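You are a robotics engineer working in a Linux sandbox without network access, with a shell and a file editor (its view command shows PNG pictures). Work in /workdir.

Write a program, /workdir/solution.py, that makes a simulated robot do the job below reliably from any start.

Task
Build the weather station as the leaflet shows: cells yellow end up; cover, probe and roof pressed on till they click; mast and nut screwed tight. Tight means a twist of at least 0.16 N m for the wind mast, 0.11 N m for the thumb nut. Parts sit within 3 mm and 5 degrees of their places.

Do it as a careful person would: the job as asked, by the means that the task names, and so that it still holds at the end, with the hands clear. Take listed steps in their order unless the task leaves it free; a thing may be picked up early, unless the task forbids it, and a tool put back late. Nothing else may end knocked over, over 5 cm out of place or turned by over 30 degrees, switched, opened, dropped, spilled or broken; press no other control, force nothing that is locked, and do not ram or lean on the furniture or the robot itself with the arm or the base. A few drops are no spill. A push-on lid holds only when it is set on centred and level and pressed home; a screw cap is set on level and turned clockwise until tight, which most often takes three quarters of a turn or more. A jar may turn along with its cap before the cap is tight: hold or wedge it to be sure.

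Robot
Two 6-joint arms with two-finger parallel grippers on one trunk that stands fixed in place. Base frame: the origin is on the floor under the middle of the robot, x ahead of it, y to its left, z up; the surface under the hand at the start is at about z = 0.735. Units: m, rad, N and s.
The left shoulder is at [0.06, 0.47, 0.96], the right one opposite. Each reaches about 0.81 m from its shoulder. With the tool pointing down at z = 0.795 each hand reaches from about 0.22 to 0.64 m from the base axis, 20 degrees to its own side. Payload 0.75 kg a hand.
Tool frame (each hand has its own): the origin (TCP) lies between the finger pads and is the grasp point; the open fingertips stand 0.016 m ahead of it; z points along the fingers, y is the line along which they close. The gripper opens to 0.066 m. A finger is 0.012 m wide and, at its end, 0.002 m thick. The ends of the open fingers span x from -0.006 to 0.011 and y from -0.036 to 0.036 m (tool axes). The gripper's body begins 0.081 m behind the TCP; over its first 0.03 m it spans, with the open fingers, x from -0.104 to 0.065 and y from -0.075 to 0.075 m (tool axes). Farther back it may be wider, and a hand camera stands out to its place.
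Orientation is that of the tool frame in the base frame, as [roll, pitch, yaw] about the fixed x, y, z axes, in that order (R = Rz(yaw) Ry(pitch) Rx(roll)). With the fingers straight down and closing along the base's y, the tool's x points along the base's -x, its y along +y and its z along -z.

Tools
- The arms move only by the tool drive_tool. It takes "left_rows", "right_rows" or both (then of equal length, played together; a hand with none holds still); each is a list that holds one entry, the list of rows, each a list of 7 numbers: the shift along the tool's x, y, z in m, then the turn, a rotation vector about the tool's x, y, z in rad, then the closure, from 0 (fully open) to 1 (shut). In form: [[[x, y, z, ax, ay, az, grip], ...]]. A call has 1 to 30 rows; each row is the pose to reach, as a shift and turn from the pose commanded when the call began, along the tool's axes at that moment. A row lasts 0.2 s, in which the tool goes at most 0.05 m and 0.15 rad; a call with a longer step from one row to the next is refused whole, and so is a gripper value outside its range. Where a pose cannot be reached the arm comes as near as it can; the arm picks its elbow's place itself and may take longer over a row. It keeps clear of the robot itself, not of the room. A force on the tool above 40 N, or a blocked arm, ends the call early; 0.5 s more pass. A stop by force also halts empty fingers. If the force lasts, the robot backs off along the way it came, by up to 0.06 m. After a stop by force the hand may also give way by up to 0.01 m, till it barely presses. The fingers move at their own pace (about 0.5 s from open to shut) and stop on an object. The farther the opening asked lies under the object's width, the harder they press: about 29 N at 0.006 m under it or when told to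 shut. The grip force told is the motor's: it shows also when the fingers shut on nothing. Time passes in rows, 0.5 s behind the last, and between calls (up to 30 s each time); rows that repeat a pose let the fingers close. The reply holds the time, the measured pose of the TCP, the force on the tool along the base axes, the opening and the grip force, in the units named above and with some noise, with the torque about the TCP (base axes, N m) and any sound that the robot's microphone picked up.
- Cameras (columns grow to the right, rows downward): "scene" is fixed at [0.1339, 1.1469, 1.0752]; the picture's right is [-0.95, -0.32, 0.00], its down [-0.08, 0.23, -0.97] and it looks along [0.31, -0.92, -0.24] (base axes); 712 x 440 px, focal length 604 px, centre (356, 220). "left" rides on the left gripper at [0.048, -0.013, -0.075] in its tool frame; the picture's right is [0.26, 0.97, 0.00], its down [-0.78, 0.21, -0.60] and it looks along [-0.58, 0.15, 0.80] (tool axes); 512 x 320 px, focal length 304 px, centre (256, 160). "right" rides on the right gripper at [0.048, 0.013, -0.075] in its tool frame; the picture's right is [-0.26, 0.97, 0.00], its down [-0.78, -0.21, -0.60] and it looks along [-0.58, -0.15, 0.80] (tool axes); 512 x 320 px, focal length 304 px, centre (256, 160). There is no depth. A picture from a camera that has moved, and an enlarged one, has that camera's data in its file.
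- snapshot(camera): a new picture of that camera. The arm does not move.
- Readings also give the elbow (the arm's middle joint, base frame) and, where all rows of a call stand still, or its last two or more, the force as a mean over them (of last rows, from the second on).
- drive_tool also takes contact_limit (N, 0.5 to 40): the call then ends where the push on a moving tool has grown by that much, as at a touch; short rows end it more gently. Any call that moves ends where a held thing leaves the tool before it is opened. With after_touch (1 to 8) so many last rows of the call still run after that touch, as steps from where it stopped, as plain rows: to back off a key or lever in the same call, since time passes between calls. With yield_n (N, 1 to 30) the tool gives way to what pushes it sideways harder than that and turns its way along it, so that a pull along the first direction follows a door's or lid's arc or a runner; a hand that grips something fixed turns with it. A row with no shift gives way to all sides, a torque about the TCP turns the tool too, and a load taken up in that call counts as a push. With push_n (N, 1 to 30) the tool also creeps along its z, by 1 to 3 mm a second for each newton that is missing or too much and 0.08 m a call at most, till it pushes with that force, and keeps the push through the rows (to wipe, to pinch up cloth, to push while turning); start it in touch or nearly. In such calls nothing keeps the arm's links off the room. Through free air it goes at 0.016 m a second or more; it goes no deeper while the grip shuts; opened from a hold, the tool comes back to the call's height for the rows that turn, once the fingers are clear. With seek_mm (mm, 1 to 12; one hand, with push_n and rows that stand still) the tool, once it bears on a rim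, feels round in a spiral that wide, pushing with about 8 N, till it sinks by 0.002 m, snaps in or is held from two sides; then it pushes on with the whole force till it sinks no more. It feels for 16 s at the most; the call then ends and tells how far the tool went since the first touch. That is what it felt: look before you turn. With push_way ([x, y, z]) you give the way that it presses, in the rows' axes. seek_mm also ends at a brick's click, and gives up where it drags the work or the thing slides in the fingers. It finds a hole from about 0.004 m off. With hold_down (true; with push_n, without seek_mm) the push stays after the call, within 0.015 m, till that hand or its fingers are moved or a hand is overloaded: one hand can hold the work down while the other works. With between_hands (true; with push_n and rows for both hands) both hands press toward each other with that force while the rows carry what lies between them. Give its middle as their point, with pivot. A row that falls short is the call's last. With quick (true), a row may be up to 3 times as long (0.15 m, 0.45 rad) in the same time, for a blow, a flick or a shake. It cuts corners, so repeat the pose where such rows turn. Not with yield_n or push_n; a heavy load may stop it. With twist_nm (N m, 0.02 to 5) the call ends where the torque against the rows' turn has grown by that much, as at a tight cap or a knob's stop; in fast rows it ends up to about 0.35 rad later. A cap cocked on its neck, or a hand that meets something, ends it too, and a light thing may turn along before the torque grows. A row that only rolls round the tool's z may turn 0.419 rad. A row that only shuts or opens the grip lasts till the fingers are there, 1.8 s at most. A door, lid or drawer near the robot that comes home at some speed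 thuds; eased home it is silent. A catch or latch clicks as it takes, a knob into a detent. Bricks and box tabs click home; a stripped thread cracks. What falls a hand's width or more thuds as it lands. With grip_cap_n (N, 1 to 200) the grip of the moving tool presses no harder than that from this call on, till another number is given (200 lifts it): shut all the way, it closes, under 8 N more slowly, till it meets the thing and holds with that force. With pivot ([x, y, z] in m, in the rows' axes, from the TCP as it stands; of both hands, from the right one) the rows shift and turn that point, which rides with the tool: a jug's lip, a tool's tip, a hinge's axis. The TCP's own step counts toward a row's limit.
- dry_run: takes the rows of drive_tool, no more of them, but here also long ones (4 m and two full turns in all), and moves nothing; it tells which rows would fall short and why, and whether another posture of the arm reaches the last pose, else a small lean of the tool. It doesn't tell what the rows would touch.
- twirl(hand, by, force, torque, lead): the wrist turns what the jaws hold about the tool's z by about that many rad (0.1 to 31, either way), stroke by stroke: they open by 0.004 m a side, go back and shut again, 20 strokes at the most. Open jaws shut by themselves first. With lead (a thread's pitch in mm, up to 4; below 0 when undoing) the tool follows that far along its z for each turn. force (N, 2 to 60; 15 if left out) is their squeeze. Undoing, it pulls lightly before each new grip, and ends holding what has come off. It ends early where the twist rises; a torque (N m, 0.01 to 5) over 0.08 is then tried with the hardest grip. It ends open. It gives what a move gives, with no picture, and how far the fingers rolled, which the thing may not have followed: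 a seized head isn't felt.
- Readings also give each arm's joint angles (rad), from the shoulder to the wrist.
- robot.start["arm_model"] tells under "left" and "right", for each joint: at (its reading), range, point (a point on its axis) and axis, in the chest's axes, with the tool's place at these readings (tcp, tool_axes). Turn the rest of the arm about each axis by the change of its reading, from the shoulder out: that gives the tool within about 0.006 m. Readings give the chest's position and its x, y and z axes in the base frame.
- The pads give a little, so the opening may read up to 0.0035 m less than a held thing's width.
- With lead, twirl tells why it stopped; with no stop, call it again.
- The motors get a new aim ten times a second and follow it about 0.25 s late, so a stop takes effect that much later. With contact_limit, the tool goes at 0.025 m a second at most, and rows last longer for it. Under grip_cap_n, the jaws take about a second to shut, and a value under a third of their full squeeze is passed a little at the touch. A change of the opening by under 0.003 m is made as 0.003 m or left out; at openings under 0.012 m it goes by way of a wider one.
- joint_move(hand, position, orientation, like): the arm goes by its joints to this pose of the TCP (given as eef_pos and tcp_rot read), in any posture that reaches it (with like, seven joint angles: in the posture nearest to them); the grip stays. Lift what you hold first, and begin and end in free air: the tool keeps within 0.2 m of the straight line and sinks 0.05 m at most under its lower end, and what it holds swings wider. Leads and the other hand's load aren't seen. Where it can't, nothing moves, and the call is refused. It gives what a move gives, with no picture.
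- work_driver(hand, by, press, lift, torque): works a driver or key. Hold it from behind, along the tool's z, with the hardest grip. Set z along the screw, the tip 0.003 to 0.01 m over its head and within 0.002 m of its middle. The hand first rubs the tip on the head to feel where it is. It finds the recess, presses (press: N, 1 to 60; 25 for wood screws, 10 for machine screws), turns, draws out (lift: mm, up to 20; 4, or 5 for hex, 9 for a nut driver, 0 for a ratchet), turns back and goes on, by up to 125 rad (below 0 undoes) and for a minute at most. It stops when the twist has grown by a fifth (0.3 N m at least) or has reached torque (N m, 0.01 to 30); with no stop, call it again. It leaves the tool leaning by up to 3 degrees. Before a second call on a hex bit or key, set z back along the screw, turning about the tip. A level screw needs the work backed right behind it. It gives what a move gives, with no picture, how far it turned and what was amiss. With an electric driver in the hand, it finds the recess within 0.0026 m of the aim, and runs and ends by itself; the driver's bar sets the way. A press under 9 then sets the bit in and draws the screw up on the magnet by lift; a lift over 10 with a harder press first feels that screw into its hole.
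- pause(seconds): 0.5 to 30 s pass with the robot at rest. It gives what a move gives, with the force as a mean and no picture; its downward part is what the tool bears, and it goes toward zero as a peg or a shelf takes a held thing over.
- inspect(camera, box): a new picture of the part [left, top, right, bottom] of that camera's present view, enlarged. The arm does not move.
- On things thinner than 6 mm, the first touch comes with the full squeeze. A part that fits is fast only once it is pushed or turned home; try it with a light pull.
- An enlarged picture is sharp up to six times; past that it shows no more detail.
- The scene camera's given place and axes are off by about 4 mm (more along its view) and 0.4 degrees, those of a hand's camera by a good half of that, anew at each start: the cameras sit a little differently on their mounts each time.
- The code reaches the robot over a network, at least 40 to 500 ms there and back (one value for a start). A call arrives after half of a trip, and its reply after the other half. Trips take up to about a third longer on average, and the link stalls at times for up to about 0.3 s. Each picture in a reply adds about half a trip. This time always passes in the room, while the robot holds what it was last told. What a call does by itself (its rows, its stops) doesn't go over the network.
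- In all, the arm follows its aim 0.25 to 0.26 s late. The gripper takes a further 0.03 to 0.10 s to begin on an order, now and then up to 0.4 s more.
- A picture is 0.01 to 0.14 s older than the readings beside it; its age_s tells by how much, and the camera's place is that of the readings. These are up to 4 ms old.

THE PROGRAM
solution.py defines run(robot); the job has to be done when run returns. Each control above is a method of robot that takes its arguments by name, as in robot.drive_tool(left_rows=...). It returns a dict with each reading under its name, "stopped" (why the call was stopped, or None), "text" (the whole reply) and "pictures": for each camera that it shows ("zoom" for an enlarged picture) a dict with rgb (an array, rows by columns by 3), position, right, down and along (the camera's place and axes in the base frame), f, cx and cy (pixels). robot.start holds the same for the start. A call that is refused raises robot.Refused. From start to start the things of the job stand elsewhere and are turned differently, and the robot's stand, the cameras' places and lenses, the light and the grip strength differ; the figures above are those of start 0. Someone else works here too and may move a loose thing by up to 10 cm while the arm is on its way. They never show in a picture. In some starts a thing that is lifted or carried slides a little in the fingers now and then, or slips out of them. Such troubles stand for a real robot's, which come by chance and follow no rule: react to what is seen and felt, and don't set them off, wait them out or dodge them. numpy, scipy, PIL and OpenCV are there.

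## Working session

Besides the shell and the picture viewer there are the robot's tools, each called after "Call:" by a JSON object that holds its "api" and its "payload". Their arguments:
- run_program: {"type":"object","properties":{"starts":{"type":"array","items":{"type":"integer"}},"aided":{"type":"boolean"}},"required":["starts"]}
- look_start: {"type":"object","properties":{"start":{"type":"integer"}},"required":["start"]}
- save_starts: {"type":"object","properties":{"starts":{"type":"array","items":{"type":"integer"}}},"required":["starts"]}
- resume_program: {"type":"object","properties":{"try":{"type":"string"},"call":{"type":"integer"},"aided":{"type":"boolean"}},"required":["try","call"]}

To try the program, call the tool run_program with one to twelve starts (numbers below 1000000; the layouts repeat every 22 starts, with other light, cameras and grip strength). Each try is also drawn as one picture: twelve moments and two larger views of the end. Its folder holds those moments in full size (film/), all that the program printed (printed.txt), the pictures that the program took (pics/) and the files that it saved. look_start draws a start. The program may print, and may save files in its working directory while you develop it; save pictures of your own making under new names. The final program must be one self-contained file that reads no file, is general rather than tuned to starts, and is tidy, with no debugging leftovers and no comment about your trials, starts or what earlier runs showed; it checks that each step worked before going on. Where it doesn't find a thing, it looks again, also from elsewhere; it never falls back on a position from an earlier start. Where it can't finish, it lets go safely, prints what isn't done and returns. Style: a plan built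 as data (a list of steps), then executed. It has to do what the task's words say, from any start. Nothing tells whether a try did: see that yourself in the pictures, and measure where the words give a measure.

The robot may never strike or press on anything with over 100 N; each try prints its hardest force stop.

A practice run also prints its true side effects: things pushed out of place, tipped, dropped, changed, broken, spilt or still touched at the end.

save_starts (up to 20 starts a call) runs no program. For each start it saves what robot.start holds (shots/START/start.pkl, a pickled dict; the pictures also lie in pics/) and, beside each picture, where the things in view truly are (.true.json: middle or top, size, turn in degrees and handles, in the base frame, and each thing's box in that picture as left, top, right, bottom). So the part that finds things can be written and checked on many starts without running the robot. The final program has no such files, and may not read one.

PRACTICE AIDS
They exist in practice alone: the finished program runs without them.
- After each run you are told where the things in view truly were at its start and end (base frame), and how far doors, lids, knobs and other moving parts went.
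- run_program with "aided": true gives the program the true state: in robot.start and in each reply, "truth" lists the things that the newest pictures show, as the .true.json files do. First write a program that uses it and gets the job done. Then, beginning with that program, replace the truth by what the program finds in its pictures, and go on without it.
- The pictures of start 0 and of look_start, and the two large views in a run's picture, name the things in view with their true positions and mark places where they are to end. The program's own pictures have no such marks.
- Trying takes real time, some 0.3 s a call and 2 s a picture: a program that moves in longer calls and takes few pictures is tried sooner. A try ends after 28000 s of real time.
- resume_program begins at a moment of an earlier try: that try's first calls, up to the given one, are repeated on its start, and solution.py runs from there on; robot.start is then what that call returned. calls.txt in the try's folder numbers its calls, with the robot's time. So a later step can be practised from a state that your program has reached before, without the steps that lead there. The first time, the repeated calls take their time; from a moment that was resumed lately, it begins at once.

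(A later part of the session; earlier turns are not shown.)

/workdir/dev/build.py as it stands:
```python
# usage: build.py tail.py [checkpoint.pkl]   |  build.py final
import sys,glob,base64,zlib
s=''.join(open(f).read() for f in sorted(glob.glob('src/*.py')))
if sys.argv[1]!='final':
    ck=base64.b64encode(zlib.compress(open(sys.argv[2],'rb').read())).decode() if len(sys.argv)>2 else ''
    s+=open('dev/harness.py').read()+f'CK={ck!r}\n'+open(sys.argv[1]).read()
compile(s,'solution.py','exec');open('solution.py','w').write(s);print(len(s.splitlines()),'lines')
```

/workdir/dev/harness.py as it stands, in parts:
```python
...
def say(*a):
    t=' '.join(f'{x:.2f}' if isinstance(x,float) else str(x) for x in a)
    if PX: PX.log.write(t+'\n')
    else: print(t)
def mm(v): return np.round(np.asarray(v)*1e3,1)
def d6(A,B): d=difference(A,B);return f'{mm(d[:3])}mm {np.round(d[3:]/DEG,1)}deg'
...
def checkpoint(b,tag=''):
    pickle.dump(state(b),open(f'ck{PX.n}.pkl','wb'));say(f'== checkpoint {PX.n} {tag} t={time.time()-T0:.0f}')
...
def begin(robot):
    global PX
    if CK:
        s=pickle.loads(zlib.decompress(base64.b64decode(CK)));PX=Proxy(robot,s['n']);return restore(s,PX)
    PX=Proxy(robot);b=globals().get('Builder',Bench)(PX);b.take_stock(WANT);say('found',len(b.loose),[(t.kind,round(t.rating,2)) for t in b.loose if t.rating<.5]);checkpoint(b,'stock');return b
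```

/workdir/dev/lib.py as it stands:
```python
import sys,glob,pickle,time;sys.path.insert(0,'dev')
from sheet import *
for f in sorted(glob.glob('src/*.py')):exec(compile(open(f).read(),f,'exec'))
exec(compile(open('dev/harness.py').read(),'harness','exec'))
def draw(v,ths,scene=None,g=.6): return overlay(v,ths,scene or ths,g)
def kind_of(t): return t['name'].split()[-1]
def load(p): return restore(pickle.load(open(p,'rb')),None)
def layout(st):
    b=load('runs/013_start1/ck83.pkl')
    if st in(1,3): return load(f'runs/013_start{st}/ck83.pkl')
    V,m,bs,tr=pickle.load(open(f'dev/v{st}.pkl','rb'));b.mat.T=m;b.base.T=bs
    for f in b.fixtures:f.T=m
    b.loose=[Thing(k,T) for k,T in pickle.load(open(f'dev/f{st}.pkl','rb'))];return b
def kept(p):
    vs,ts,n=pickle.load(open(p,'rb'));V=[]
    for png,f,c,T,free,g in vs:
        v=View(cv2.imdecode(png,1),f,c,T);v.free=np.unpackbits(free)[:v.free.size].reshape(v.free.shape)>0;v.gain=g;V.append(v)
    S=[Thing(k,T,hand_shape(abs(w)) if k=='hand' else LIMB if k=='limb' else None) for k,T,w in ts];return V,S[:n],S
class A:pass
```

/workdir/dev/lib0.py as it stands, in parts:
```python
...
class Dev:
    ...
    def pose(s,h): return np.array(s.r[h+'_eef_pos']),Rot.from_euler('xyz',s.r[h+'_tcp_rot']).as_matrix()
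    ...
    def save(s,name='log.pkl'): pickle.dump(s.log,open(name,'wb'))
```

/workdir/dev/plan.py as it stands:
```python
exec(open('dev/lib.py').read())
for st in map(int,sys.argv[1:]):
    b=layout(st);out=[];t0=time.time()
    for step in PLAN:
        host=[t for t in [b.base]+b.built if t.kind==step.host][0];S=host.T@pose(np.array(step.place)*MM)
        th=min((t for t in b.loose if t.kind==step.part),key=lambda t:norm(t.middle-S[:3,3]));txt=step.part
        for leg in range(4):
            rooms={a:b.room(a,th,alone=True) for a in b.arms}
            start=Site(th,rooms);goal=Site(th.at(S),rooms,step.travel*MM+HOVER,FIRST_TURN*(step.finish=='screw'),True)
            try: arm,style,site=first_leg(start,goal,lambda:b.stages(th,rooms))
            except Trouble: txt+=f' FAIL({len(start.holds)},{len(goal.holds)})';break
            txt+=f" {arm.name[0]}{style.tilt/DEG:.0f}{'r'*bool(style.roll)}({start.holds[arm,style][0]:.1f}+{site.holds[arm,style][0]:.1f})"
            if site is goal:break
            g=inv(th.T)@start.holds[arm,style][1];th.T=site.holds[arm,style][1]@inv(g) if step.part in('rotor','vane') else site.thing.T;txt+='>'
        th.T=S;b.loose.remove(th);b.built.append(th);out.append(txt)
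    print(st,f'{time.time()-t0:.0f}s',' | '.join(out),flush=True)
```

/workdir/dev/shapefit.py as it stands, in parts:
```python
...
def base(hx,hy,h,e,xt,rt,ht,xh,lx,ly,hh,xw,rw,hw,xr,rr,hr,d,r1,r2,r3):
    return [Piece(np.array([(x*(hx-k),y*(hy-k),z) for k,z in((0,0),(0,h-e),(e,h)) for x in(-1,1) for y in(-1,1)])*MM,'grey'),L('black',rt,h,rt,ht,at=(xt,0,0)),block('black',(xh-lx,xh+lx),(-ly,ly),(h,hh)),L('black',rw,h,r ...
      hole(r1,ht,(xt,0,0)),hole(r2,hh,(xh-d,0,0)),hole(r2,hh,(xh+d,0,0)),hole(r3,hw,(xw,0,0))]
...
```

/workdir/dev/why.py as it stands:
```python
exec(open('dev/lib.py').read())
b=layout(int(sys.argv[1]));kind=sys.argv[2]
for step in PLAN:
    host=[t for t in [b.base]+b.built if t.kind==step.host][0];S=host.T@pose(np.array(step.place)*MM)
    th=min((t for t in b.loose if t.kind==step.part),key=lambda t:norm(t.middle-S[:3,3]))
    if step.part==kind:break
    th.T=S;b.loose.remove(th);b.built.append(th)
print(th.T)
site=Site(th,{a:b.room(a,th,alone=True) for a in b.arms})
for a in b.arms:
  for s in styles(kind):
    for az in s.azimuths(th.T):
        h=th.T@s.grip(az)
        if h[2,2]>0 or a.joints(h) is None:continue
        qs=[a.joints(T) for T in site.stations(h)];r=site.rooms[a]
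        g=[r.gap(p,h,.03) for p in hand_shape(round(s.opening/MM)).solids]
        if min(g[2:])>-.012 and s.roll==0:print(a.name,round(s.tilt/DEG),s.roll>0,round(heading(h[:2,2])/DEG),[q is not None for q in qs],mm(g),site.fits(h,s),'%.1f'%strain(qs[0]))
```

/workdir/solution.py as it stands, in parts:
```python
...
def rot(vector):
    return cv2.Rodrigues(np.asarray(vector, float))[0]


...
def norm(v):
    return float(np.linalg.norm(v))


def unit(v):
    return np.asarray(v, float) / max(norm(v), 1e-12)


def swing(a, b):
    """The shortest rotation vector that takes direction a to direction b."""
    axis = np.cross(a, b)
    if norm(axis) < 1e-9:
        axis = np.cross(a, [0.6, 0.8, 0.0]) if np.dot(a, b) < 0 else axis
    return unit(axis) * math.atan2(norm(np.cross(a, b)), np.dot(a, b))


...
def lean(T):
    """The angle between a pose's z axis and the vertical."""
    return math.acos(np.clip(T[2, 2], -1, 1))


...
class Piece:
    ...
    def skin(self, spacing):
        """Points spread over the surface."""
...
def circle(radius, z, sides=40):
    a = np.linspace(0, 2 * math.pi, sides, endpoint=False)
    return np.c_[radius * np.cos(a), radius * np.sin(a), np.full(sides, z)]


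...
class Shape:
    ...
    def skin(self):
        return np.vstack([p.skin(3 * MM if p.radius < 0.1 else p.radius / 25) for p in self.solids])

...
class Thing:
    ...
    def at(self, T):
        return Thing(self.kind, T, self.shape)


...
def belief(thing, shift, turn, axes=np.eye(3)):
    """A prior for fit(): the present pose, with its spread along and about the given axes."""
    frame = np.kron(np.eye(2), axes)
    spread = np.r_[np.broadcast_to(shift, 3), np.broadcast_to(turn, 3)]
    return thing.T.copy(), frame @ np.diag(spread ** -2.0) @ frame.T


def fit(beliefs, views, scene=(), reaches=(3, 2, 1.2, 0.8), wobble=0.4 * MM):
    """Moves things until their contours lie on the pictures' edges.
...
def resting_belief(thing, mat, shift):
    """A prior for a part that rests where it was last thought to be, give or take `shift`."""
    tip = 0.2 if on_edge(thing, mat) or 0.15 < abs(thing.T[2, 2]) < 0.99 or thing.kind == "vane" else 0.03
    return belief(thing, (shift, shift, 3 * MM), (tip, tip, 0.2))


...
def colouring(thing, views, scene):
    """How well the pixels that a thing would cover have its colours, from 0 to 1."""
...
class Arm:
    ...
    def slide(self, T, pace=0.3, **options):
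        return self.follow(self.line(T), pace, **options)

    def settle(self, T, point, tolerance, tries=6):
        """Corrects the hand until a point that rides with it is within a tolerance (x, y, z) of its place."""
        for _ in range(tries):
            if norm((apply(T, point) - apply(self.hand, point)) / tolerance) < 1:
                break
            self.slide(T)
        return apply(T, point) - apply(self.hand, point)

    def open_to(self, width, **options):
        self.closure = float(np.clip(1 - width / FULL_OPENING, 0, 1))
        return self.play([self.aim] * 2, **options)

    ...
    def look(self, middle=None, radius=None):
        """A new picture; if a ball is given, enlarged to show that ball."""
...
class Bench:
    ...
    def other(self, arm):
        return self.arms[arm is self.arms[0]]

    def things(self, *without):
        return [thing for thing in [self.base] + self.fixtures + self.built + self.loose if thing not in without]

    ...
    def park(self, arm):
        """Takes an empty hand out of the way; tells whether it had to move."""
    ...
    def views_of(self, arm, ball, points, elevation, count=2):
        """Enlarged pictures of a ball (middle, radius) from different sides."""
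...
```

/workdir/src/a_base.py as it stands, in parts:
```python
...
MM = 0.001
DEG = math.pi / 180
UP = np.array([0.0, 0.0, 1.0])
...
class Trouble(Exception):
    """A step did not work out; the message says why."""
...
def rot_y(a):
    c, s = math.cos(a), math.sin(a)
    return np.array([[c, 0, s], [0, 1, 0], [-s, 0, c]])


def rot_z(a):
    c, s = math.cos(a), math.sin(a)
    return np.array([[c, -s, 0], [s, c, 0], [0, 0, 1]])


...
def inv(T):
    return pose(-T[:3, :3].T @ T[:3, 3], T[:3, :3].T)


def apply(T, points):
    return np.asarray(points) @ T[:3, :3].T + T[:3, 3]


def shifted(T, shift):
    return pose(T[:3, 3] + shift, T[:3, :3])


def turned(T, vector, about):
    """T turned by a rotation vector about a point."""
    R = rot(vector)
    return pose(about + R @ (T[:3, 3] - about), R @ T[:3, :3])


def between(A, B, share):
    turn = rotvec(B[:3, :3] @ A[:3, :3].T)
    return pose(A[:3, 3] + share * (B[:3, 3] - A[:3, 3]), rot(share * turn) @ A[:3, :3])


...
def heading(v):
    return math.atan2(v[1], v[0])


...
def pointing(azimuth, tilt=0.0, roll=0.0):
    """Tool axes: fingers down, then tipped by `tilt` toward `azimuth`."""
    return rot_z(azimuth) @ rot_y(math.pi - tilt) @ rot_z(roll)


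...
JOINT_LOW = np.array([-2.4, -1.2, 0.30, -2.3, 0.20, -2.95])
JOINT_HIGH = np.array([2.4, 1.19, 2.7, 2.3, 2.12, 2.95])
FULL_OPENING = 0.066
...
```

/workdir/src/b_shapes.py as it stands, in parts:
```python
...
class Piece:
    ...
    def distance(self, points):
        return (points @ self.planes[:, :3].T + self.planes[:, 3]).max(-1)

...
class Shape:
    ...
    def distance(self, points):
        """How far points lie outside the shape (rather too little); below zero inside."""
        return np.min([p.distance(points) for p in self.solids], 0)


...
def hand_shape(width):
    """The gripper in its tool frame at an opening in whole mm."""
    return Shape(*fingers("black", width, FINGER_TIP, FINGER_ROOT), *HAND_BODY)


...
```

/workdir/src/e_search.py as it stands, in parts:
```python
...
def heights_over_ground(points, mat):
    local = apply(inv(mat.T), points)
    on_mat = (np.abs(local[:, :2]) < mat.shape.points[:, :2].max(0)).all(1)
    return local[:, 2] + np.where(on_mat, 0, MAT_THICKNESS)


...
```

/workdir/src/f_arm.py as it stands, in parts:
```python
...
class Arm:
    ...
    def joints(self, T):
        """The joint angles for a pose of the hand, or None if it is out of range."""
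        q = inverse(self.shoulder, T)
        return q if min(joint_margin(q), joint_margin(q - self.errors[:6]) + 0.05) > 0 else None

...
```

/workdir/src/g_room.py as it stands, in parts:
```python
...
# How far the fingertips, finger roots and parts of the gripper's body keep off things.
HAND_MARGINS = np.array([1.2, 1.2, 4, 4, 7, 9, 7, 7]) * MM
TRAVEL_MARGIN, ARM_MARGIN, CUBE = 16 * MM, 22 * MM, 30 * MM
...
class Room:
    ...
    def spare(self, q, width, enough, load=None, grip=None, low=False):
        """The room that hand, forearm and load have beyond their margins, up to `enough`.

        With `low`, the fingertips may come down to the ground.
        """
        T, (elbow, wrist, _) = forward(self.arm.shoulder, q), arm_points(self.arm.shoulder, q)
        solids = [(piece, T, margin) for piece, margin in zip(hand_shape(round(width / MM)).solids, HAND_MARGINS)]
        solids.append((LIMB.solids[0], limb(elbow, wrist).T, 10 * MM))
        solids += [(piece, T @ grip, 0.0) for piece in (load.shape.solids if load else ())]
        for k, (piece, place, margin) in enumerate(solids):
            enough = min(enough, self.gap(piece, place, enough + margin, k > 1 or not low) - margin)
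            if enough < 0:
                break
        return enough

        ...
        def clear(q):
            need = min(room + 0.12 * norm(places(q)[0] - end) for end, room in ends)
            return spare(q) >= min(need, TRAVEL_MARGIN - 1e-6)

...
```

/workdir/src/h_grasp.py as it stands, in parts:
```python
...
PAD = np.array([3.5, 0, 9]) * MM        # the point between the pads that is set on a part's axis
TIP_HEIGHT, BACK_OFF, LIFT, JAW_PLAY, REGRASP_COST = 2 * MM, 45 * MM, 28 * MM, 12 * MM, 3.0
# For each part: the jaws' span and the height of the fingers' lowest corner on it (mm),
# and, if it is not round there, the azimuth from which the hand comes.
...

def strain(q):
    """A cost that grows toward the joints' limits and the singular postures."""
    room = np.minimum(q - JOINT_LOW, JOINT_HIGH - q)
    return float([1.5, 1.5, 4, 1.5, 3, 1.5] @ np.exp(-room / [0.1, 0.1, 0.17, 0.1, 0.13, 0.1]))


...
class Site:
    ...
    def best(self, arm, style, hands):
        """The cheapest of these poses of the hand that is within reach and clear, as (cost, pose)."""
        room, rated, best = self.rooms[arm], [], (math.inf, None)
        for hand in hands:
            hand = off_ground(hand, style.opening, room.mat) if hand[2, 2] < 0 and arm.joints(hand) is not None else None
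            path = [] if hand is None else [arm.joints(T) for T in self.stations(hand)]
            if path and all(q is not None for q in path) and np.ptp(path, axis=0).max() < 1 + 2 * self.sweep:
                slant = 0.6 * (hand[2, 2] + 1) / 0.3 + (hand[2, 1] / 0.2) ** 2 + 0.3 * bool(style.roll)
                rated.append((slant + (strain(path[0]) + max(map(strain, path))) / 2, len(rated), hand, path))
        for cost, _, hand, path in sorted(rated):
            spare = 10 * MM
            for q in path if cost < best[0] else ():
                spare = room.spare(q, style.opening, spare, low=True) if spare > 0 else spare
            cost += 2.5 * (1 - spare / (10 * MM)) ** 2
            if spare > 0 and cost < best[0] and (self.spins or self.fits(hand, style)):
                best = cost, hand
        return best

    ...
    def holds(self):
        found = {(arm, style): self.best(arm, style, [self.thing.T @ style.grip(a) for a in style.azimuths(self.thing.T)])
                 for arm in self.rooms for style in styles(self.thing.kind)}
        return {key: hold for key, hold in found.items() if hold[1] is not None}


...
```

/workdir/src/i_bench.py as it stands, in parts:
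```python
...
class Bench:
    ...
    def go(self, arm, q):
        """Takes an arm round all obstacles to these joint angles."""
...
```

```bash
cd /workdir && python3 - <<'E'
s=open('src/h_grasp.py').read()
a=s.index('# For each part: the jaws');b=s.index('def strain')
s=s[:a]+'''TILTS = (0, 10, 20, 28, 35, 40, 44, 48, 51, 54, 57, 61, 66, 73, 80, 90, 105, 120, 135, 150, 165)
# For each part: the jaws' span and the height of the fingers' lowest corner on it (mm),
# and, if it is not round there, the azimuth from which the hand comes.
GRIPS = {
    "cell": [(14, 36, None)], "cover": [(27.4, 36, 0), (46.6, 36, 90)], "probe": [(13.6, 34, None)],
    "louvre": [(52, 2, None)], "roof": [(52, 2, None)], "tube": [(34, 42, None)], "funnel": [(52, 21, None)],
    "mast": [(18, 80, None)], "rotor": [(21.6, 20, None)], "ring": [(22, 2, None)], "vane": [(22, 14, None)],
    "nut": [(26, 2.5, None)],
}
# Parts that can also be taken by their ends where they lie; heights count from their axis.
END_GRIPS = {"cell": [(47.6, -5, None)], "cover": [(55, 3, 90), (55, 13, 0)]}


@dataclass(frozen=True)
class Style:
    """A way to hold a part, whatever its turn about its own axis."""
    span: float
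    low: float
    azimuth: float
    tilt: float
    roll: float
    endwise: bool = False

    @property
    def opening(self):
        return min(self.span + JAW_PLAY, FULL_OPENING)

    def grip(self, azimuth):
        """The hand's pose in the part's frame."""
        height = self.low + (5.3 * abs(math.sin(self.tilt)) + 6 * abs(math.cos(self.tilt))) * MM
        frame = pose((0, 0, self.span / 2), rot_y(90 * DEG) @ rot_z(90 * DEG)) if self.endwise else np.eye(4)
        return pose(rotation=rot_z(azimuth)) @ frame @ pose((0, 0, height), pointing(0, self.tilt, self.roll)) @ pose(-PAD)

    def hands(self, T):
        """The poses from which the hand may take a part at T, with its jaws about level."""
        if self.azimuth is not None:
            azimuths = self.azimuth * DEG + np.array([0, math.pi])
        else:
            azimuths = heading(T[2, :2]) + np.arange(0, 1 if self.endwise else 360, 10) * DEG
        slopes = np.where(self.endwise, T[2, 2], T[2, 1] * np.cos(azimuths) - T[2, 0] * np.sin(azimuths))
        return [T @ self.grip(azimuth) for azimuth in azimuths[np.abs(slopes) < 0.3]]


@functools.cache
def styles(kind):
    ways = [(grip, tilt, False) for grip in GRIPS[kind] for tilt in TILTS]
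    ways += [(grip, tilt, True) for grip in END_GRIPS.get(kind, ()) for tilt in range(-50, 51, 10)]
    return [Style(span * MM, low * MM, azimuth, tilt * DEG, roll, endwise)
            for (span, low, azimuth), tilt, endwise in ways for roll in (0, math.pi)]


'''+s[b:]
s=s.replace("self.best(arm, style, [self.thing.T @ style.grip(a) for a in style.azimuths(self.thing.T)])","self.best(arm, style, style.hands(self.thing.T))")
s=s.replace("+ 0.3 * bool(style.roll)","+ 0.3 * bool(style.roll) + style.endwise")
open('src/h_grasp.py','w').write(s)
s=open('src/g_room.py').read()
s=s.replace("[1.2, 1.2, 4, 4, 7, 9, 7, 7]","[1.2, 1.2, 4, 4, 7, 9, 7, 4]")
open('src/g_room.py','w').write(s)
s=open('dev/plan.py').read()
s=s.replace("{'r'*bool(style.roll)}","{'r'*bool(style.roll)}{'E'*style.endwise}")
open('dev/plan.py','w').write(s)
E
export OMP_NUM_THREADS=1 OPENBLAS_NUM_THREADS=1; (python3 dev/plan.py 0 1 > /tmp/a.txt 2>&1 & python3 dev/plan.py 11 14 16 > /tmp/b.txt 2>&1; wait); cat /tmp/a.txt /tmp/b.txt
```

```text
0 33s cell l28(0.6+2.0) | cell l0(0.0+1.8) | cover l73(1.3+2.0) | probe l10(0.1+0.1) | louvre l10(0.1+0.1) | louvre l10(1.2+0.7) | louvre l10(0.1+0.7) | louvre l20r(1.6+1.2) | roof l0(0.0+0.2) | tube l20(0.2+0.5) | funnel r40(0.5+0.8) | mast l48(1.5+0.9) | rotor r61(1.4+2.2) | ring r57(1.8+2.7) | vane FAIL(0,39) | nut l20(0.5+0.6)
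1 72s cell l10(0.1+1.8) | cell l10(0.1+1.9) | cover l105(0.6+0.3)> l54(1.1+1.1) | probe l10(0.2+0.1) | louvre l20(1.1+0.2) | louvre l10(0.1+0.7) | louvre l10(0.1+0.7) | louvre l10(0.4+0.7) | roof l10(0.1+0.3) | tube l35(0.4+0.7) | funnel r28(0.3+0.5) | mast r44(0.6+2.1) | rotor r48(0.8+1.2) | ring r28(0.7+0.3)> l28(0.3+1.0) | vane r48(0.8+1.1) | nut r51(0.9+1.6)
11 60s cell l28(0.4+2.1) | cell l35(0.4+2.6) | cover l40E(2.4+1.5)> l61(0.3+1.3) | probe l28(0.5+0.3) | louvre l20(0.2+0.3) | louvre l20(0.1+0.9) | louvre l20(0.1+0.9) | louvre l20(0.2+0.9) | roof l20(0.4+0.5) | tube r28(0.3+0.7) | funnel r35(0.2+0.5) | mast r44(0.6+1.9) | rotor r48(0.9+1.2) | ring r48(0.8+1.8) | vane r48(1.5+1.1) | nut r51(0.8+1.6)
14 79s cell l35(0.4+2.4) | cell l90(0.1+0.0)> r54(0.9+2.6) | cover FAIL(0,64) | probe l28(0.5+0.4) | louvre l28(1.1+0.4) | louvre l20(0.2+1.1) | louvre l20(0.2+1.1) | louvre l20(0.2+1.1) | roof l20(0.1+0.6) | tube r10(0.0+0.1) | funnel r10(0.1+0.1) | mast r20(0.1+0.3) | rotor r28(0.3+0.3) | ring r28(0.1+1.0) | vane r28(0.6+0.3) | nut r28(0.8+0.7)
16 58s cell l35(0.4+2.3) | cell l40(0.5+2.9) | cover l135(2.2+0.7)> l57(0.4+1.4) | probe l28(0.6+0.4) | louvre l20(0.3+0.4) | louvre l20(0.9+1.2) | louvre l20(0.2+1.2) | louvre l20(0.2+1.2) | roof l20(0.3+0.7) | tube r35(1.0+0.5) | funnel r28(0.3+0.4) | mast r40(0.5+0.8) | rotor r40(1.1+0.8) | ring r40(0.7+1.5) | vane r44(2.0+0.8) | nut r44(1.0+1.1)
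```

```bash
cd /workdir && python3 - <<'E'
s=open('dev/why.py').read()
s=s.replace("for az in s.azimuths(th.T):\n        h=th.T@s.grip(az)","for h in s.hands(th.T):")
s=s.replace("print(a.name,round(s.tilt/DEG),","print(a.name,s.span,round(s.tilt/DEG),").replace(" and s.roll==0","").replace("min(g[2:])>-.012","min(g[2:])>-.02")
open('dev/why.py','w').write(s)
E
python3 dev/why.py 0 vane | head -20;python3 dev/why.py 14 cover | head -30
```

```text
[[-0.01 -1.   -0.03  0.64]
 [ 1.   -0.01 -0.   -0.02]
 [ 0.   -0.03  1.    0.74]
 [ 0.    0.    0.    1.  ]]
right 0.022 51 False 38 [True, True, False, False, True] [13.7  8.9 21.5 30.  13.6 30.  30.   4. ] True 3.8
right 0.022 51 True 29 [True, True, True, True, True] [  8.3  10.3  30.   11.5   6.2  30.  -14.   30. ] True 3.3
right 0.022 51 True 48 [True, True, True, True, True] [ 9.8 14.1 30.  30.  25.  30.  -5.7 30. ] False 3.0
right 0.022 54 False 29 [True, True, False, False, True] [11.9  8.4 11.6 30.   6.4 30.  30.   0.2] True 3.9
right 0.022 54 False 48 [True, True, True, True, True] [13.6  9.9 27.1 30.  25.  30.  30.   1.1] False 3.5
right 0.022 54 True 29 [True, True, False, False, True] [  8.4   9.7  30.   10.5   8.6  28.9 -18.7  30. ] True 4.2
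right 0.022 54 True 48 [True, True, True, True, True] [  9.9  14.2  30.   27.   26.6  28.6 -13.   30. ] False 3.6
right 0.022 57 False 48 [True, True, True, True, True] [13.7 10.  23.8 30.  26.4 28.5 30.  -1.5] False 4.0
right 0.022 61 False 49 [True, True, True, True, True] [13.8 10.1 19.  27.3 27.2 23.  30.  -5.6] False 3.9
[[-0.1   0.25  0.96  0.68]
 [ 0.99  0.01  0.1   0.26]
 [ 0.02  0.97 -0.25  0.76]
 [ 0.    0.    0.    1.  ]]
left 0.0466 150 False 7 [True, True, True, True, True] [ 9.2  8.1 14.3 13.5  4.3 30.  30.  -0.2] True 1.1
left 0.0466 150 True 7 [True, True, True, True, True] [ 8.6  9.7  8.7 13.5  4.3 28.9 -2.8 30. ] True 1.1
left 0.0466 165 False 6 [True, True, True, True, True] [  7.    8.9   1.9   0.4   4.3  13.   30.  -14.6] True 1.1
```

```bash
cd /workdir && cat > src/h_grasp.py <<'E'


# ------------------------------------------------------------ choosing grasps

PAD = np.array([3.5, 0, 9]) * MM        # the point between the pads that is set on a part's axis
TIP_HEIGHT, BACK_OFF, LIFT, JAW_PLAY, REGRASP_COST = 2 * MM, 45 * MM, 30 * MM, 12 * MM, 3.0
TILTS = (0, 10, 20, 28, 35, 40, 44, 48, 51, 54, 57, 61, 66, 73, 80, 90, 100)
# For each part: the jaws' span and the height of the fingers' lowest corner on it (mm),
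# and, if it is not round there, the azimuth from which the hand comes.
GRIPS = {
    "cell": [(14, 36, None)], "cover": [(27.4, 36, 0), (46.6, 36, 90)], "probe": [(13.6, 34, None)],
    "louvre": [(52, 2, None)], "roof": [(52, 2, None)], "tube": [(34, 42, None)], "funnel": [(52, 21, None)],
    "mast": [(18, 80, None)], "rotor": [(21.6, 20, None)], "ring": [(22, 2, None)], "vane": [(22, 14, None)],
    "nut": [(26, 2.5, None)],
}
# The same for lying parts, with heights from their axis; then the place along that axis,
# and whether the jaws close on the part's ends.
LYING_GRIPS = {
    "cell": [(14, -5, None, 24, False), (47.6, -5, None, 23.8, True)],
    "cover": [(46.6, 0, 90, 27.5, False), (27.4, 6, 0, 27.5, False), (55, 3, 90, 27.5, True), (55, 13, 0, 27.5, True)],
    "probe": [(13.6, -4.8, None, 36, False)], "tube": [(34, -7, None, 35, False)], "mast": [(18, -6, None, 60, False)],
}


@dataclass(frozen=True)
class Style:
    """A way to hold a part, whatever its turn about its own axis; lengths in mm."""
    tilt: float
    roll: float
    span: float
    low: float
    azimuth: float
    along: float = None
    endwise: bool = False

    @property
    def opening(self):
        return min(self.span * MM + JAW_PLAY, FULL_OPENING)

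    @functools.cached_property
    def grip(self):
        """The hand's pose in the part's frame, at azimuth zero."""
        height = self.low + 5.3 * abs(math.sin(self.tilt)) + 6 * abs(math.cos(self.tilt))
        grip = pose((0, 0, height * MM), pointing(0, self.tilt, self.roll)) @ pose(-PAD)
        if self.along is None:
            return grip
        return pose((0, 0, self.along * MM), rot_y(90 * DEG) @ rot_z(90 * DEG * self.endwise)) @ grip

    def hands(self, T):
        """The poses from which the hand may take a part at T, with its jaws about level."""
        if self.azimuth is None:
            azimuths = heading(T[2, :2]) + np.arange(0, 1 if self.endwise else 360, 7.5) * DEG
        else:
            azimuths = self.azimuth * DEG + np.array([0, math.pi])
        ups = np.c_[T[2, 0] * np.cos(azimuths) + T[2, 1] * np.sin(azimuths),
                    T[2, 1] * np.cos(azimuths) - T[2, 0] * np.sin(azimuths),
                    np.full(len(azimuths), T[2, 2])] @ self.grip[:3, :3]
        usable = (np.abs(ups[:, 1]) < 0.3) & (ups[:, 2] < -0.25)
        return [T @ pose(rotation=rot_z(azimuth)) @ self.grip for azimuth in azimuths[usable]]


@functools.cache
def styles(kind):
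    ways = list(itertools.product(TILTS, GRIPS[kind]))
    ways += itertools.product(range(-56, 57, 7), LYING_GRIPS.get(kind, ()))
    return [Style(tilt * DEG, roll, *grip) for tilt, grip in ways for roll in (0, math.pi)]


@dataclass
class Hold:
    """A hand's pose on a part, and the shift by which the open hand gets clear of it."""
    cost: float
    arm: Arm = None
    style: Style = None
    hand: np.ndarray = None
    away: np.ndarray = None


def strain(q):
    """A cost that grows toward the joints' limits and the singular postures."""
    room = np.minimum(q - JOINT_LOW, JOINT_HIGH - q)
    return float([1.5, 1.5, 4, 1.5, 3, 1.5] @ np.exp(-room / [0.1, 0.1, 0.17, 0.1, 0.13, 0.1]))


def off_ground(T, width, mat):
    """The hand's pose, raised if need be to keep the fingertips off the ground; None if too far."""
    tips = np.vstack([piece.points for w in (width, width - JAW_PLAY) for piece in hand_shape(round(w / MM)).solids[:2]])
    need = TIP_HEIGHT - heights_over_ground(apply(T, tips), mat).min()
    return shifted(T, UP * max(need, 0)) if need < 5 * MM else None


class Site:
    """A pose at which a part is taken or set down, with the best hold there for each arm and style.

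    `rise` is the way straight up from there, and `sweep` the turn that a screw needs before it is let go.
    With `spins`, the part may come to stand there turned any way about its axis.
    """

    def __init__(self, thing, rooms, rise=LIFT, sweep=0.0, spins=False):
        self.thing, self.rooms, self.rise, self.sweep, self.spins = thing, rooms, rise, sweep, spins

    def swept(self, hand):
        return turned(hand, -self.sweep * self.thing.T[:3, 2], self.thing.T[:3, 3])

    def fits(self, hand, style, away):
        """Whether the fingers can get to the part and close on it without meeting the rest of it."""
        tests = [(1, 0.0, 4 * MM)]
        if not (self.spins and self.thing.kind in ("rotor", "vane")):
            tests += [(0, (style.span + 4) * MM, 0.2 * MM)] + [(share, style.opening, 2 * MM) for share in (0, 0.3, 0.6)]
        return all(hand_shape(round(width / MM)).distance(
            apply(inv(shifted(hand, share * away)) @ self.thing.T, self.thing.shape.skin)).min() > margin
            for share, width, margin in tests)

    def options(self, arm, style, hands):
        """The holds that are within the arm's range, each with the joint angles that it passes."""
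        for hand in hands:
            hand = None if arm.joints(hand) is None else off_ground(hand, style.opening, self.rooms[arm].mat)
            if hand is None:
                continue
            last = self.swept(hand)
            poses = [hand, shifted(hand, UP * self.rise), shifted(hand, UP * self.rise / 2)]
            poses += [between(hand, last, 0.5), last] if self.sweep else []
            slant = 2 * (hand[2, 2] + 1) + (hand[2, 1] / 0.2) ** 2 + 0.3 * bool(style.roll) + style.endwise
            for away, extra in ((-BACK_OFF * last[:3, 2], 0), (LIFT * UP, 0.3)):
                path = [arm.joints(T) for T in poses + [shifted(last, away / 2), shifted(last, away)]]
                if all(q is not None for q in path) and np.ptp(path, axis=0).max() < 1 + 2 * self.sweep:
                    cost = slant + extra + (strain(path[0]) + max(map(strain, path))) / 2
                    yield Hold(cost, arm, style, hand, away), path

    def best(self, arm, style, hands):
        """The cheapest hold, among these poses of the hand, that is within reach and clear."""
        room, best = self.rooms[arm], Hold(math.inf)
        for hold, path in sorted(self.options(arm, style, hands), key=lambda option: option[0].cost):
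            spare = 10 * MM if hold.cost < best.cost else 0
            for q in path:
                spare = room.spare(q, style.opening, spare, low=True) if spare > 0 else 0
            hold.cost += 2.5 * (1 - spare / (10 * MM)) ** 2
            if spare > 0 and hold.cost < best.cost and self.fits(self.swept(hold.hand), style, hold.away) \
                    and room.spare(path[-1], 0, 3 * MM) >= 3 * MM:
                best = hold
        return best

    @functools.cached_property
    def holds(self):
        found = [self.best(arm, style, style.hands(self.thing.T))
                 for arm in self.rooms for style in styles(self.thing.kind)]
        return {(hold.arm, hold.style): hold for hold in found if hold.arm}


def cheapest(start, goal):
    """The best way to carry a part from one site to another: its cost, and the hold at the start."""
    ways = [(hold.cost + goal.holds[key].cost, hold) for key, hold in start.holds.items() if key in goal.holds]
    return min(ways, key=lambda way: way[0], default=(math.inf, None))


def first_leg(start, goal, stages):
    """How to take a part, and where to carry it next, on its cheapest way to the goal."""
    (cost, hold), following = cheapest(start, goal), goal
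    if cost > REGRASP_COST + 2 and start.holds:
        stages = stages()
        rest = {site: cheapest(site, goal)[0] + REGRASP_COST for site in stages}
        for _ in range(3):
            for site in stages:
                first, way = cheapest(start, site)
                if first + rest[site] < cost:
                    cost, hold, following = first + rest[site], way, site
            if hold:
                break
            rest = {site: min(cheapest(site, s)[0] + rest[s] for s in stages) + REGRASP_COST for site in stages}
    if hold is None:
        raise Trouble(f"no hand can bring the {start.thing.kind} to its place")
    return hold, following
E
python3 - <<'E'
s=open('/workdir/dev/plan.py').read()
s=s.replace("arm,style,site=first_leg(start,goal,lambda:b.stages(th,rooms))","h,site=first_leg(start,goal,lambda:b.stages(th,rooms));arm,style=h.arm,h.style")
s=s.replace("holds[arm,style][0]","holds[arm,style].cost").replace("holds[arm,style][1]","holds[arm,style].hand").replace("{'E'*style.endwise}","{'E'*style.endwise}{'L'*bool(style.along)}{'^'*int(h.away[2]==LIFT)}")
open('/workdir/dev/plan.py','w').write(s)
E
export OMP_NUM_THREADS=1 OPENBLAS_NUM_THREADS=1; (python3 dev/plan.py 0 1 > /tmp/a.txt 2>&1 & python3 dev/plan.py 11 14 > /tmp/b.txt 2>&1; wait); cat /tmp/a.txt /tmp/b.txt
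```

```text
0 245s cell FAIL(0,0) | cell FAIL(0,0) | cover FAIL(0,0) | probe FAIL(0,0) | louvre FAIL(0,0) | louvre FAIL(0,0) | louvre FAIL(0,0) | louvre FAIL(0,0) | roof FAIL(0,0) | tube FAIL(0,0) | funnel FAIL(0,0) | mast FAIL(0,0) | rotor FAIL(0,0) | ring FAIL(0,0) | vane FAIL(0,0) | nut FAIL(0,0)
1 248s cell FAIL(0,0) | cell FAIL(0,0) | cover FAIL(0,0) | probe FAIL(0,0) | louvre FAIL(0,0) | louvre FAIL(0,0) | louvre FAIL(0,0) | louvre FAIL(0,0) | roof FAIL(0,0) | tube FAIL(0,0) | funnel FAIL(0,0) | mast FAIL(0,0) | rotor FAIL(0,0) | ring FAIL(0,0) | vane FAIL(0,0) | nut FAIL(0,0)
11 182s cell FAIL(0,0) | cell FAIL(0,0) | cover FAIL(0,0) | probe FAIL(0,0) | louvre FAIL(0,0) | louvre FAIL(0,0) | louvre FAIL(0,0) | louvre FAIL(0,0) | roof FAIL(0,0) | tube FAIL(0,0) | funnel FAIL(0,0) | mast FAIL(0,0) | rotor FAIL(0,0) | ring FAIL(0,0) | vane FAIL(0,0) | nut FAIL(0,0)
14 224s cell FAIL(0,0) | cell FAIL(0,0) | cover FAIL(0,0) | probe FAIL(0,0) | louvre FAIL(0,0) | louvre FAIL(0,0) | louvre FAIL(0,0) | louvre FAIL(0,0) | roof FAIL(0,0) | tube FAIL(0,0) | funnel FAIL(0,0) | mast FAIL(0,0) | rotor FAIL(0,0) | ring FAIL(0,0) | vane FAIL(0,0) | nut FAIL(0,0)
```

```bash
cd /workdir && sed -i 's/self.gap(piece, place, enough + margin, k > 1/self.gap(piece, place, enough + margin + 1e-9, k > 1/' src/g_room.py && sed -i 's/((-BACK_OFF \* last\[:3, 2\], 0), (LIFT \* UP, 0.3))/((-BACK_OFF * last[:3, 2], 0), (LIFT * UP, 0.3), (-1.7 * BACK_OFF * last[:3, 2], 0.4))/' src/h_grasp.py
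export OMP_NUM_THREADS=1 OPENBLAS_NUM_THREADS=1; (timeout 400 python3 dev/plan.py 0 1 > /tmp/a.txt 2>&1 & timeout 400 python3 dev/plan.py 11 14 > /tmp/b.txt 2>&1; wait); cat /tmp/a.txt /tmp/b.txt
```

```text
0 107s cell l28(0.6+2.0) | cell l10(0.1+1.8) | cover l73(1.3+2.0) | probe l10(0.1+0.1) | louvre l28(0.3+0.3) | louvre l28(1.2+1.0) | louvre l10(0.1+1.1) | louvre l28r(1.5+1.3) | roof l0(0.0+0.3) | tube l20(0.2+0.5) | funnel r40(0.5+0.8) | mast l44(1.5+0.9) | rotor r61(1.4+2.2) | ring r57(1.7+2.7) | vane r51^(7.4+0.9)> l20(0.1+0.2) | nut l20(0.5+0.6)
1 239s cell l10(0.1+1.8) | cell l20(0.2+1.8) | cover l-14L(0.3+0.4)> l35L(0.5+1.1) | probe l10(0.2+0.1) | louvre l20(1.1+0.6) | louvre l10(0.1+1.1) | louvre l10(0.1+1.1) | louvre l10(0.4+0.7) | roof l0(0.0+0.3) | tube l35(0.4+0.7) | funnel r28(0.3+0.5) | mast r44(0.6+2.0) | rotor r48(0.8+1.2) | ring r28(0.7+0.3)> l28(0.3+1.0) | vane r48(0.8+1.1) | nut r51(0.9+1.6)
11 198s cell l28(0.4+2.2) | cell l35(0.4+2.4) | cover l42EL(2.4+1.6)> l61(0.3+1.3) | probe l28(0.5+0.3) | louvre l28(0.4+0.4) | louvre l28(0.2+1.1) | louvre l28(0.3+1.0) | louvre l20(0.2+1.0) | roof l20(0.4+0.5) | tube r28(0.3+0.7) | funnel r35(0.2+0.5) | mast r48(0.7+2.0) | rotor r48(0.9+1.2) | ring r48(0.8+1.8) | vane r48(1.5+1.1) | nut r54(0.9+1.5)
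```

```bash
cd /workdir
cat > src/k_build.py <<'E'


# ------------------------------------------------------------------ handling

def note(*_):
    pass


def keep(*_):
    pass


def sample(thing, count=40):
    return apply(thing.T, thing.shape.skin[::max(1, len(thing.shape.skin) // count)])


class Builder(Bench):
    """Takes the parts and puts them in their places."""

    def host(self, step):
        return next(thing for thing in [self.base] + self.built if thing.kind == step.host)

    def seat(self, step):
        return self.host(step).T @ pose(np.array(step.place) * MM)

    def nearest_arm(self, point):
        return min(self.arms, key=lambda arm: norm(point - arm.shoulder))

    def examine(self, thing):
        """Fits a loose part to new close pictures; returns them."""
        arm = self.nearest_arm(thing.middle)
        self.park(self.other(arm))
        views = self.views_of(arm, (thing.middle, thing.shape.radius + 12 * MM), sample(thing), 42 * DEG)
        before = thing.T.copy()
        support = fit({thing: resting_belief(thing, self.mat, 4 * MM)}, views, self.scene(arm), (5, 3, 2, 1.2, 0.8, 0.5))
        note("examine", thing.kind, support[thing], colouring(thing, views, self.scene(arm)), d6(before, thing.T))
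        keep("look_" + thing.kind, views, [thing], self.scene(arm))
        return views

    def pick(self, thing, hold, views):
        arm, style = hold.arm, hold.style
        grip = inv(thing.T) @ hold.hand
        self.park(self.other(arm))
        arm.open_to(style.opening)
        self.go(arm, arm.joints(shifted(hold.hand, hold.away)))
        view, before = arm.look(), thing.T.copy()
        support = fit({thing: belief(thing, 0.8 * MM, 0.005)}, [view], self.scene(arm), (2, 1.2, 0.8), 0.3 * MM)
        note("pre", support[thing], colouring(thing, [view], self.scene(arm)), d6(before, thing.T))
        keep("pre_" + thing.kind, [view], [thing], self.scene(arm))
        hand = thing.T @ grip
        near = shifted(hand, 7 * MM * unit(hold.away))
        arm.slide(near)
        note("near", mm(apply(near, PAD) - apply(arm.hand, PAD)), mm(arm.settle(near, PAD, np.array([1, 1, 1.5]) * MM, 3)))
        arm.slide(hand)
        note("at", mm(apply(hand, PAD) - apply(arm.hand, PAD)), mm(arm.settle(hand, PAD, np.array([1, 1, 0.8]) * MM, 3)), d6(arm.hand, hand))
        arm.open_to(0)
        note("width", mm(arm.width), style.span, d6(arm.hand, hand))
        if not -5 < arm.width / MM - style.span < 3:
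            raise Trouble(f"the fingers did not get the {thing.kind}")
        across, middle = arm.hand[:3, 1], apply(thing.T, [0, 0, apply(grip, PAD)[2]])
        thing.T = shifted(thing.T, across * (across @ (arm.hand[:3, 3] - middle)))
        arm.hold(thing)
        arm.slide(shifted(arm.hand, UP * LIFT))
        note("lifted", mm(arm.width))

    def hold_at(self, site, arm, style):
        """The best pose at this site for the hand that holds its part."""
        turns = (0, 180) if arm.load.kind == "cover" else np.arange(0, 360, 5)
        hold = site.best(arm, style, [site.thing.T @ pose(rotation=rot_z(turn * DEG)) @ arm.grip for turn in turns])
        if hold.arm is None:
            raise Trouble(f"the {arm.load.kind} cannot be set down as it is held")
        return hold

    def measure_load(self, arm, step):
        """Looks at the held part over its seat with both cameras, and notes how it sits in the hand."""
        thing, host, watcher = arm.load, self.host(step), self.other(arm)
        entry = apply(self.seat(step), [0, 0, step.travel * MM])
        top = apply(thing.T, [0, 0, min(thing.shape.height, 0.08)])
        ball = (entry + top) / 2 - UP * 8 * MM, max(norm(top - entry) / 2 + 16 * MM, min(thing.shape.radius, 0.05) + 8 * MM)
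        points = np.vstack([sample(thing, 30), entry + circle(12 * MM, 0, 12)])
        views = self.views_of(watcher, ball, points, 26 * DEG)
        before, hb, bb = thing.T.copy(), host.T.copy(), self.base.T.copy()
        scene = self.scene(watcher)
        beliefs = {self.base: belief(self.base, 0.5 * MM, 0.002), host: belief(host, 0.5 * MM, 0.002 if host is self.base else 0.01)}
        fit(beliefs, views, scene, (3, 2, 1.2), 1 * MM)
        beliefs[thing] = belief(thing, 2 * MM, (0.04, 0.1, 0.04), arm.hand[:3, :3])
        support = fit(beliefs, views, scene, (5, 3, 2, 1.2, 0.8, 0.5), 1 * MM)
        note("measure", support[thing], support[host], "in hand", d6(inv(arm.hand) @ before, inv(arm.hand) @ thing.T), "base", d6(bb, self.base.T), "host", d6(hb, host.T))
        keep("hover_" + thing.kind, views + [arm.look()], [thing] + [t for t in beliefs if t is not thing], scene)
        arm.hold(thing)

    def over(self, arm, step, height):
        """The hand's pose that holds its part straight over the seat, so far above its home."""
        seat, T = self.seat(step), arm.load.T
        turn = heading(seat[:3, :3].T @ rot(swing(T[:3, 2], seat[:3, 2])) @ T[:3, 0])
        turn = math.pi * round(turn / math.pi) if step.part == "cover" else turn
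        return seat @ pose((0, 0, height), rot_z(turn)) @ inv(arm.grip)

    def offset(self, arm, step):
        """Where the held part's foot is, seen from its seat."""
        return apply(inv(self.seat(step)), arm.load.T[:3, 3])

    def fetch(self, step):
        """Brings the step's part over its seat."""
        seat = self.seat(step)
        thing = min((t for t in self.loose if t.kind == step.part), key=lambda t: norm(t.middle - seat[:3, 3]))
        while True:
            views = self.examine(thing)
            rooms = {arm: self.room(arm, thing, alone=True) for arm in self.arms}
            goal = Site(thing.at(seat), rooms, step.travel * MM + HOVER, FIRST_TURN * (step.finish == "screw"), True)
            hold, site = first_leg(Site(thing, rooms), goal, lambda: self.stages(thing, rooms))
            note("hold", hold.arm.name, hold.style.tilt / DEG, hold.style, hold.cost, "direct" if site is goal else site.thing.T[:3, 3])
            arm = hold.arm
            self.pick(thing, hold, views)
            if site is goal:
                hold = self.hold_at(goal, arm, hold.style)
                self.go(arm, arm.joints(shifted(hold.hand, UP * goal.rise)))
                return hold
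            self.set_down(arm, site, hold.style)

    def set_down(self, arm, site, style):
        if lean(site.thing.T) < 0.1 and arm.load.kind != "cover":
            hold = self.hold_at(site, arm, style)
        else:
            hold = site.holds[arm, style]
        self.go(arm, arm.joints(shifted(hold.hand, UP * LIFT)))
        low = heights_over_ground(apply(hold.hand @ arm.grip, arm.load.shape.points), self.mat).min()
        hand = shifted(hold.hand, -UP * low)
        arm.slide(shifted(hand, UP * 6 * MM))
        arm.settle(shifted(hand, UP * 6 * MM), PAD, np.array([3, 3, 1]) * MM, 3)
        arm.slide(shifted(hand, -UP * 0.5 * MM), 0.15, free=False)
        note("down", d6(arm.hand, hand))
        self.let_go(hold)

    def let_go(self, hold):
        arm = hold.arm
        arm.hold(None)
        arm.open_to(hold.style.opening)
        arm.slide(shifted(arm.hand, hold.away))
E
python3 - <<'E'
s=open('/workdir/dev/harness.py').read()
s=s.replace("def mm(v)","note=say\ndef mm(v)")
open('/workdir/dev/harness.py','w').write(s)
E
cat > dev/t_exp.py <<'E'
def descend(b,arm,step,heights,pace=.1):
    for h in heights:
        r=arm.slide(b.over(arm,step,h*MM),pace,free=False)
        say(' to',h,'at',mm(b.offset(arm,step)),'F',arm.force,'w',mm(arm.width))
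def run(robot):
    b=begin(robot)
    for step in PLAN[:2]:
        hold=b.fetch(step);arm=hold.arm;checkpoint(b,'hover')
        b.measure_load(arm,step);say('offset',mm(b.offset(arm,step)))
        for h in (step.travel+8,step.travel+3):
            T=b.over(arm,step,h*MM);arm.slide(T);say('first',mm(b.offset(arm,step)))
            for k in range(6):
                if norm(b.offset(arm,step)[:2])<.4*MM:break
                arm.slide(T);say('  again',mm(b.offset(arm,step)))
        checkpoint(b,'aligned')
        descend(b,arm,step,[step.travel-3,step.travel-8,10,4,0,-2,-4])
        th=arm.load;b.let_go(hold);b.loose.remove(th);b.built.append(th)
        w=b.other(arm);v=[w.look(th.middle,.04),arm.look()];T=th.T.copy()
        say('after',fit({th:belief(th,4*MM,.02)},v,b.things(),(5,3,2,1))[th],mm(apply(inv(b.seat(step)),th.T[:3,3])));keep('done',v,[th,b.base],b.things())
        checkpoint(b,'done')
E
python3 dev/build.py dev/t_exp.py runs/013_start3/ck83.pkl
```

```text
1822 lines
```

Call:
{"api": "resume_program", "payload": {"try": "013_start3", "call": 83}}

```text
start 3: the program crashed; ended at 194 s after 14 calls; force stops 0; side effects: station cell0 is still touched; picture: runs/014_start3/film.png
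truly, at the start (base frame, m): penlight cell middle [0.518, 0.328, 0.769], turned -157.0 degrees; penlight cell middle [0.474, 0.366, 0.769], turned -62.0 degrees; shield louvre middle [0.447, 0.087, 0.75], turned -163.0 degrees; shield louvre middle [0.418, 0.461, 0.75], turned 91.0 degrees; shield louvre middle [0.601, 0.455, 0.75], turned 52.0 degrees; shield louvre middle [0.446, 0.201, 0.75], turned 16.0 degrees; rain tube middle [0.479, -0.199, 0.779], turned 137.0 degrees; rain funnel middle [0.494, -0.323, 0.76], turned -20.0 degrees; cup rotor middle [0.691, -0.322, 0.759], turned 17.0 degrees; spacer ring middle [0.588, -0.214, 0.748], turned 78.0 degrees; wind vane middle [0.645, -0.126, 0.764], turned -90.0 degrees; cell cover middle [0.692, 0.418, 0.758], turned -114.0 degrees; temperature probe middle [0.63, 0.265, 0.786], turned -90.0 degrees; shield roof middle [0.492, 0.474, 0.753], turned -70.0 degrees; wind mast middle [0.54, -0.175, 0.834], turned -90.0 degrees; thumb nut middle [0.509, -0.417, 0.743], turned -78.0 degrees
truly, at the end (base frame, m): penlight cell middle [0.521, 0.327, 0.801], turned -158.0 degrees; penlight cell middle [0.474, 0.366, 0.769], turned -62.0 degrees; shield louvre middle [0.447, 0.087, 0.75], turned -163.0 degrees; shield louvre middle [0.418, 0.461, 0.75], turned 91.0 degrees; shield louvre middle [0.601, 0.455, 0.75], turned 52.0 degrees; shield louvre middle [0.446, 0.201, 0.75], turned 16.0 degrees; rain tube middle [0.479, -0.199, 0.779], turned 137.0 degrees; rain funnel middle [0.494, -0.323, 0.76], turned -20.0 degrees; cup rotor middle [0.691, -0.322, 0.759], turned 17.0 degrees; spacer ring middle [0.588, -0.214, 0.748], turned 78.0 degrees; wind vane middle [0.645, -0.126, 0.764], turned -90.0 degrees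; cell cover middle [0.692, 0.418, 0.758], turned -114.0 degrees; temperature probe middle [0.63, 0.265, 0.786], turned -90.0 degrees; shield roof middle [0.492, 0.474, 0.753], turned -70.0 degrees; wind mast middle [0.54, -0.175, 0.834], turned -90.0 degrees; thumb nut middle [0.509, -0.417, 0.743], turned -78.0 degrees
Traceback (most recent call last):
  File "solution.py", line 1810, in run
    hold=b.fetch(step);arm=hold.arm;checkpoint(b,'hover')
  File "solution.py", line 1720, in fetch
    hold = self.hold_at(goal, arm, hold.style)
  File "solution.py", line 1675, in hold_at
    raise Trouble(f"the {arm.load.kind} cannot be set down as it is held")
<run_path>.Trouble: the cell cannot be set down as it is held
```

```bash
cd /workdir && cat runs/014_start3/log.txt; ls runs/014_start3; head -3 runs/014_start3/calls.txt; tail -2 runs/014_start3/calls.txt; python3 -c "
from PIL import Image;import glob,numpy as np
a=[np.array(Image.open(f)) for f in sorted(glob.glob('runs/014_start3/o*.jpg'))];Image.fromarray(np.hstack(a)).save('pics/a.png')"
```

```text
examine cell (0.9395973154362416, 140) 0.80 [-1.5 -2.5 -0.1]mm [-1.   0.8  0.1]deg
hold left 20.00 Style(tilt=0.3490658503988659, roll=0, span=14, low=36, azimuth=None, along=None, endwise=False) 0.13 direct
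pre (0.8552631578947368, 65) 0.72 [ 0.2  0.2 -0. ]mm [ 0.1 -0.   0. ]deg
near [ 1.1  4.7 -0.3] [0.  0.3 1.1]
at [ 0.5  0.4 -0.9] [ 0.4  0.  -0.3] [ 0.4  0.1 -0.3]mm [-0.2 -0.1  0.1]deg
width 12.70 14 [ 0.4 -0.  -0.3]mm [-0.2 -0.2  0.2]deg
lifted 12.70
calls.txt
film
film.png
log.txt
o0087_look_cell.jpg
o0087_look_cell.pkl
o0090_pre_cell.jpg
o0090_pre_cell.pkl
pics
printed.txt
solution.py
1 3.3 s drive_tool
2 7.3 s drive_tool
3 7.6 s snapshot
96 191.4 s drive_tool
97 193.5 s drive_tool
```

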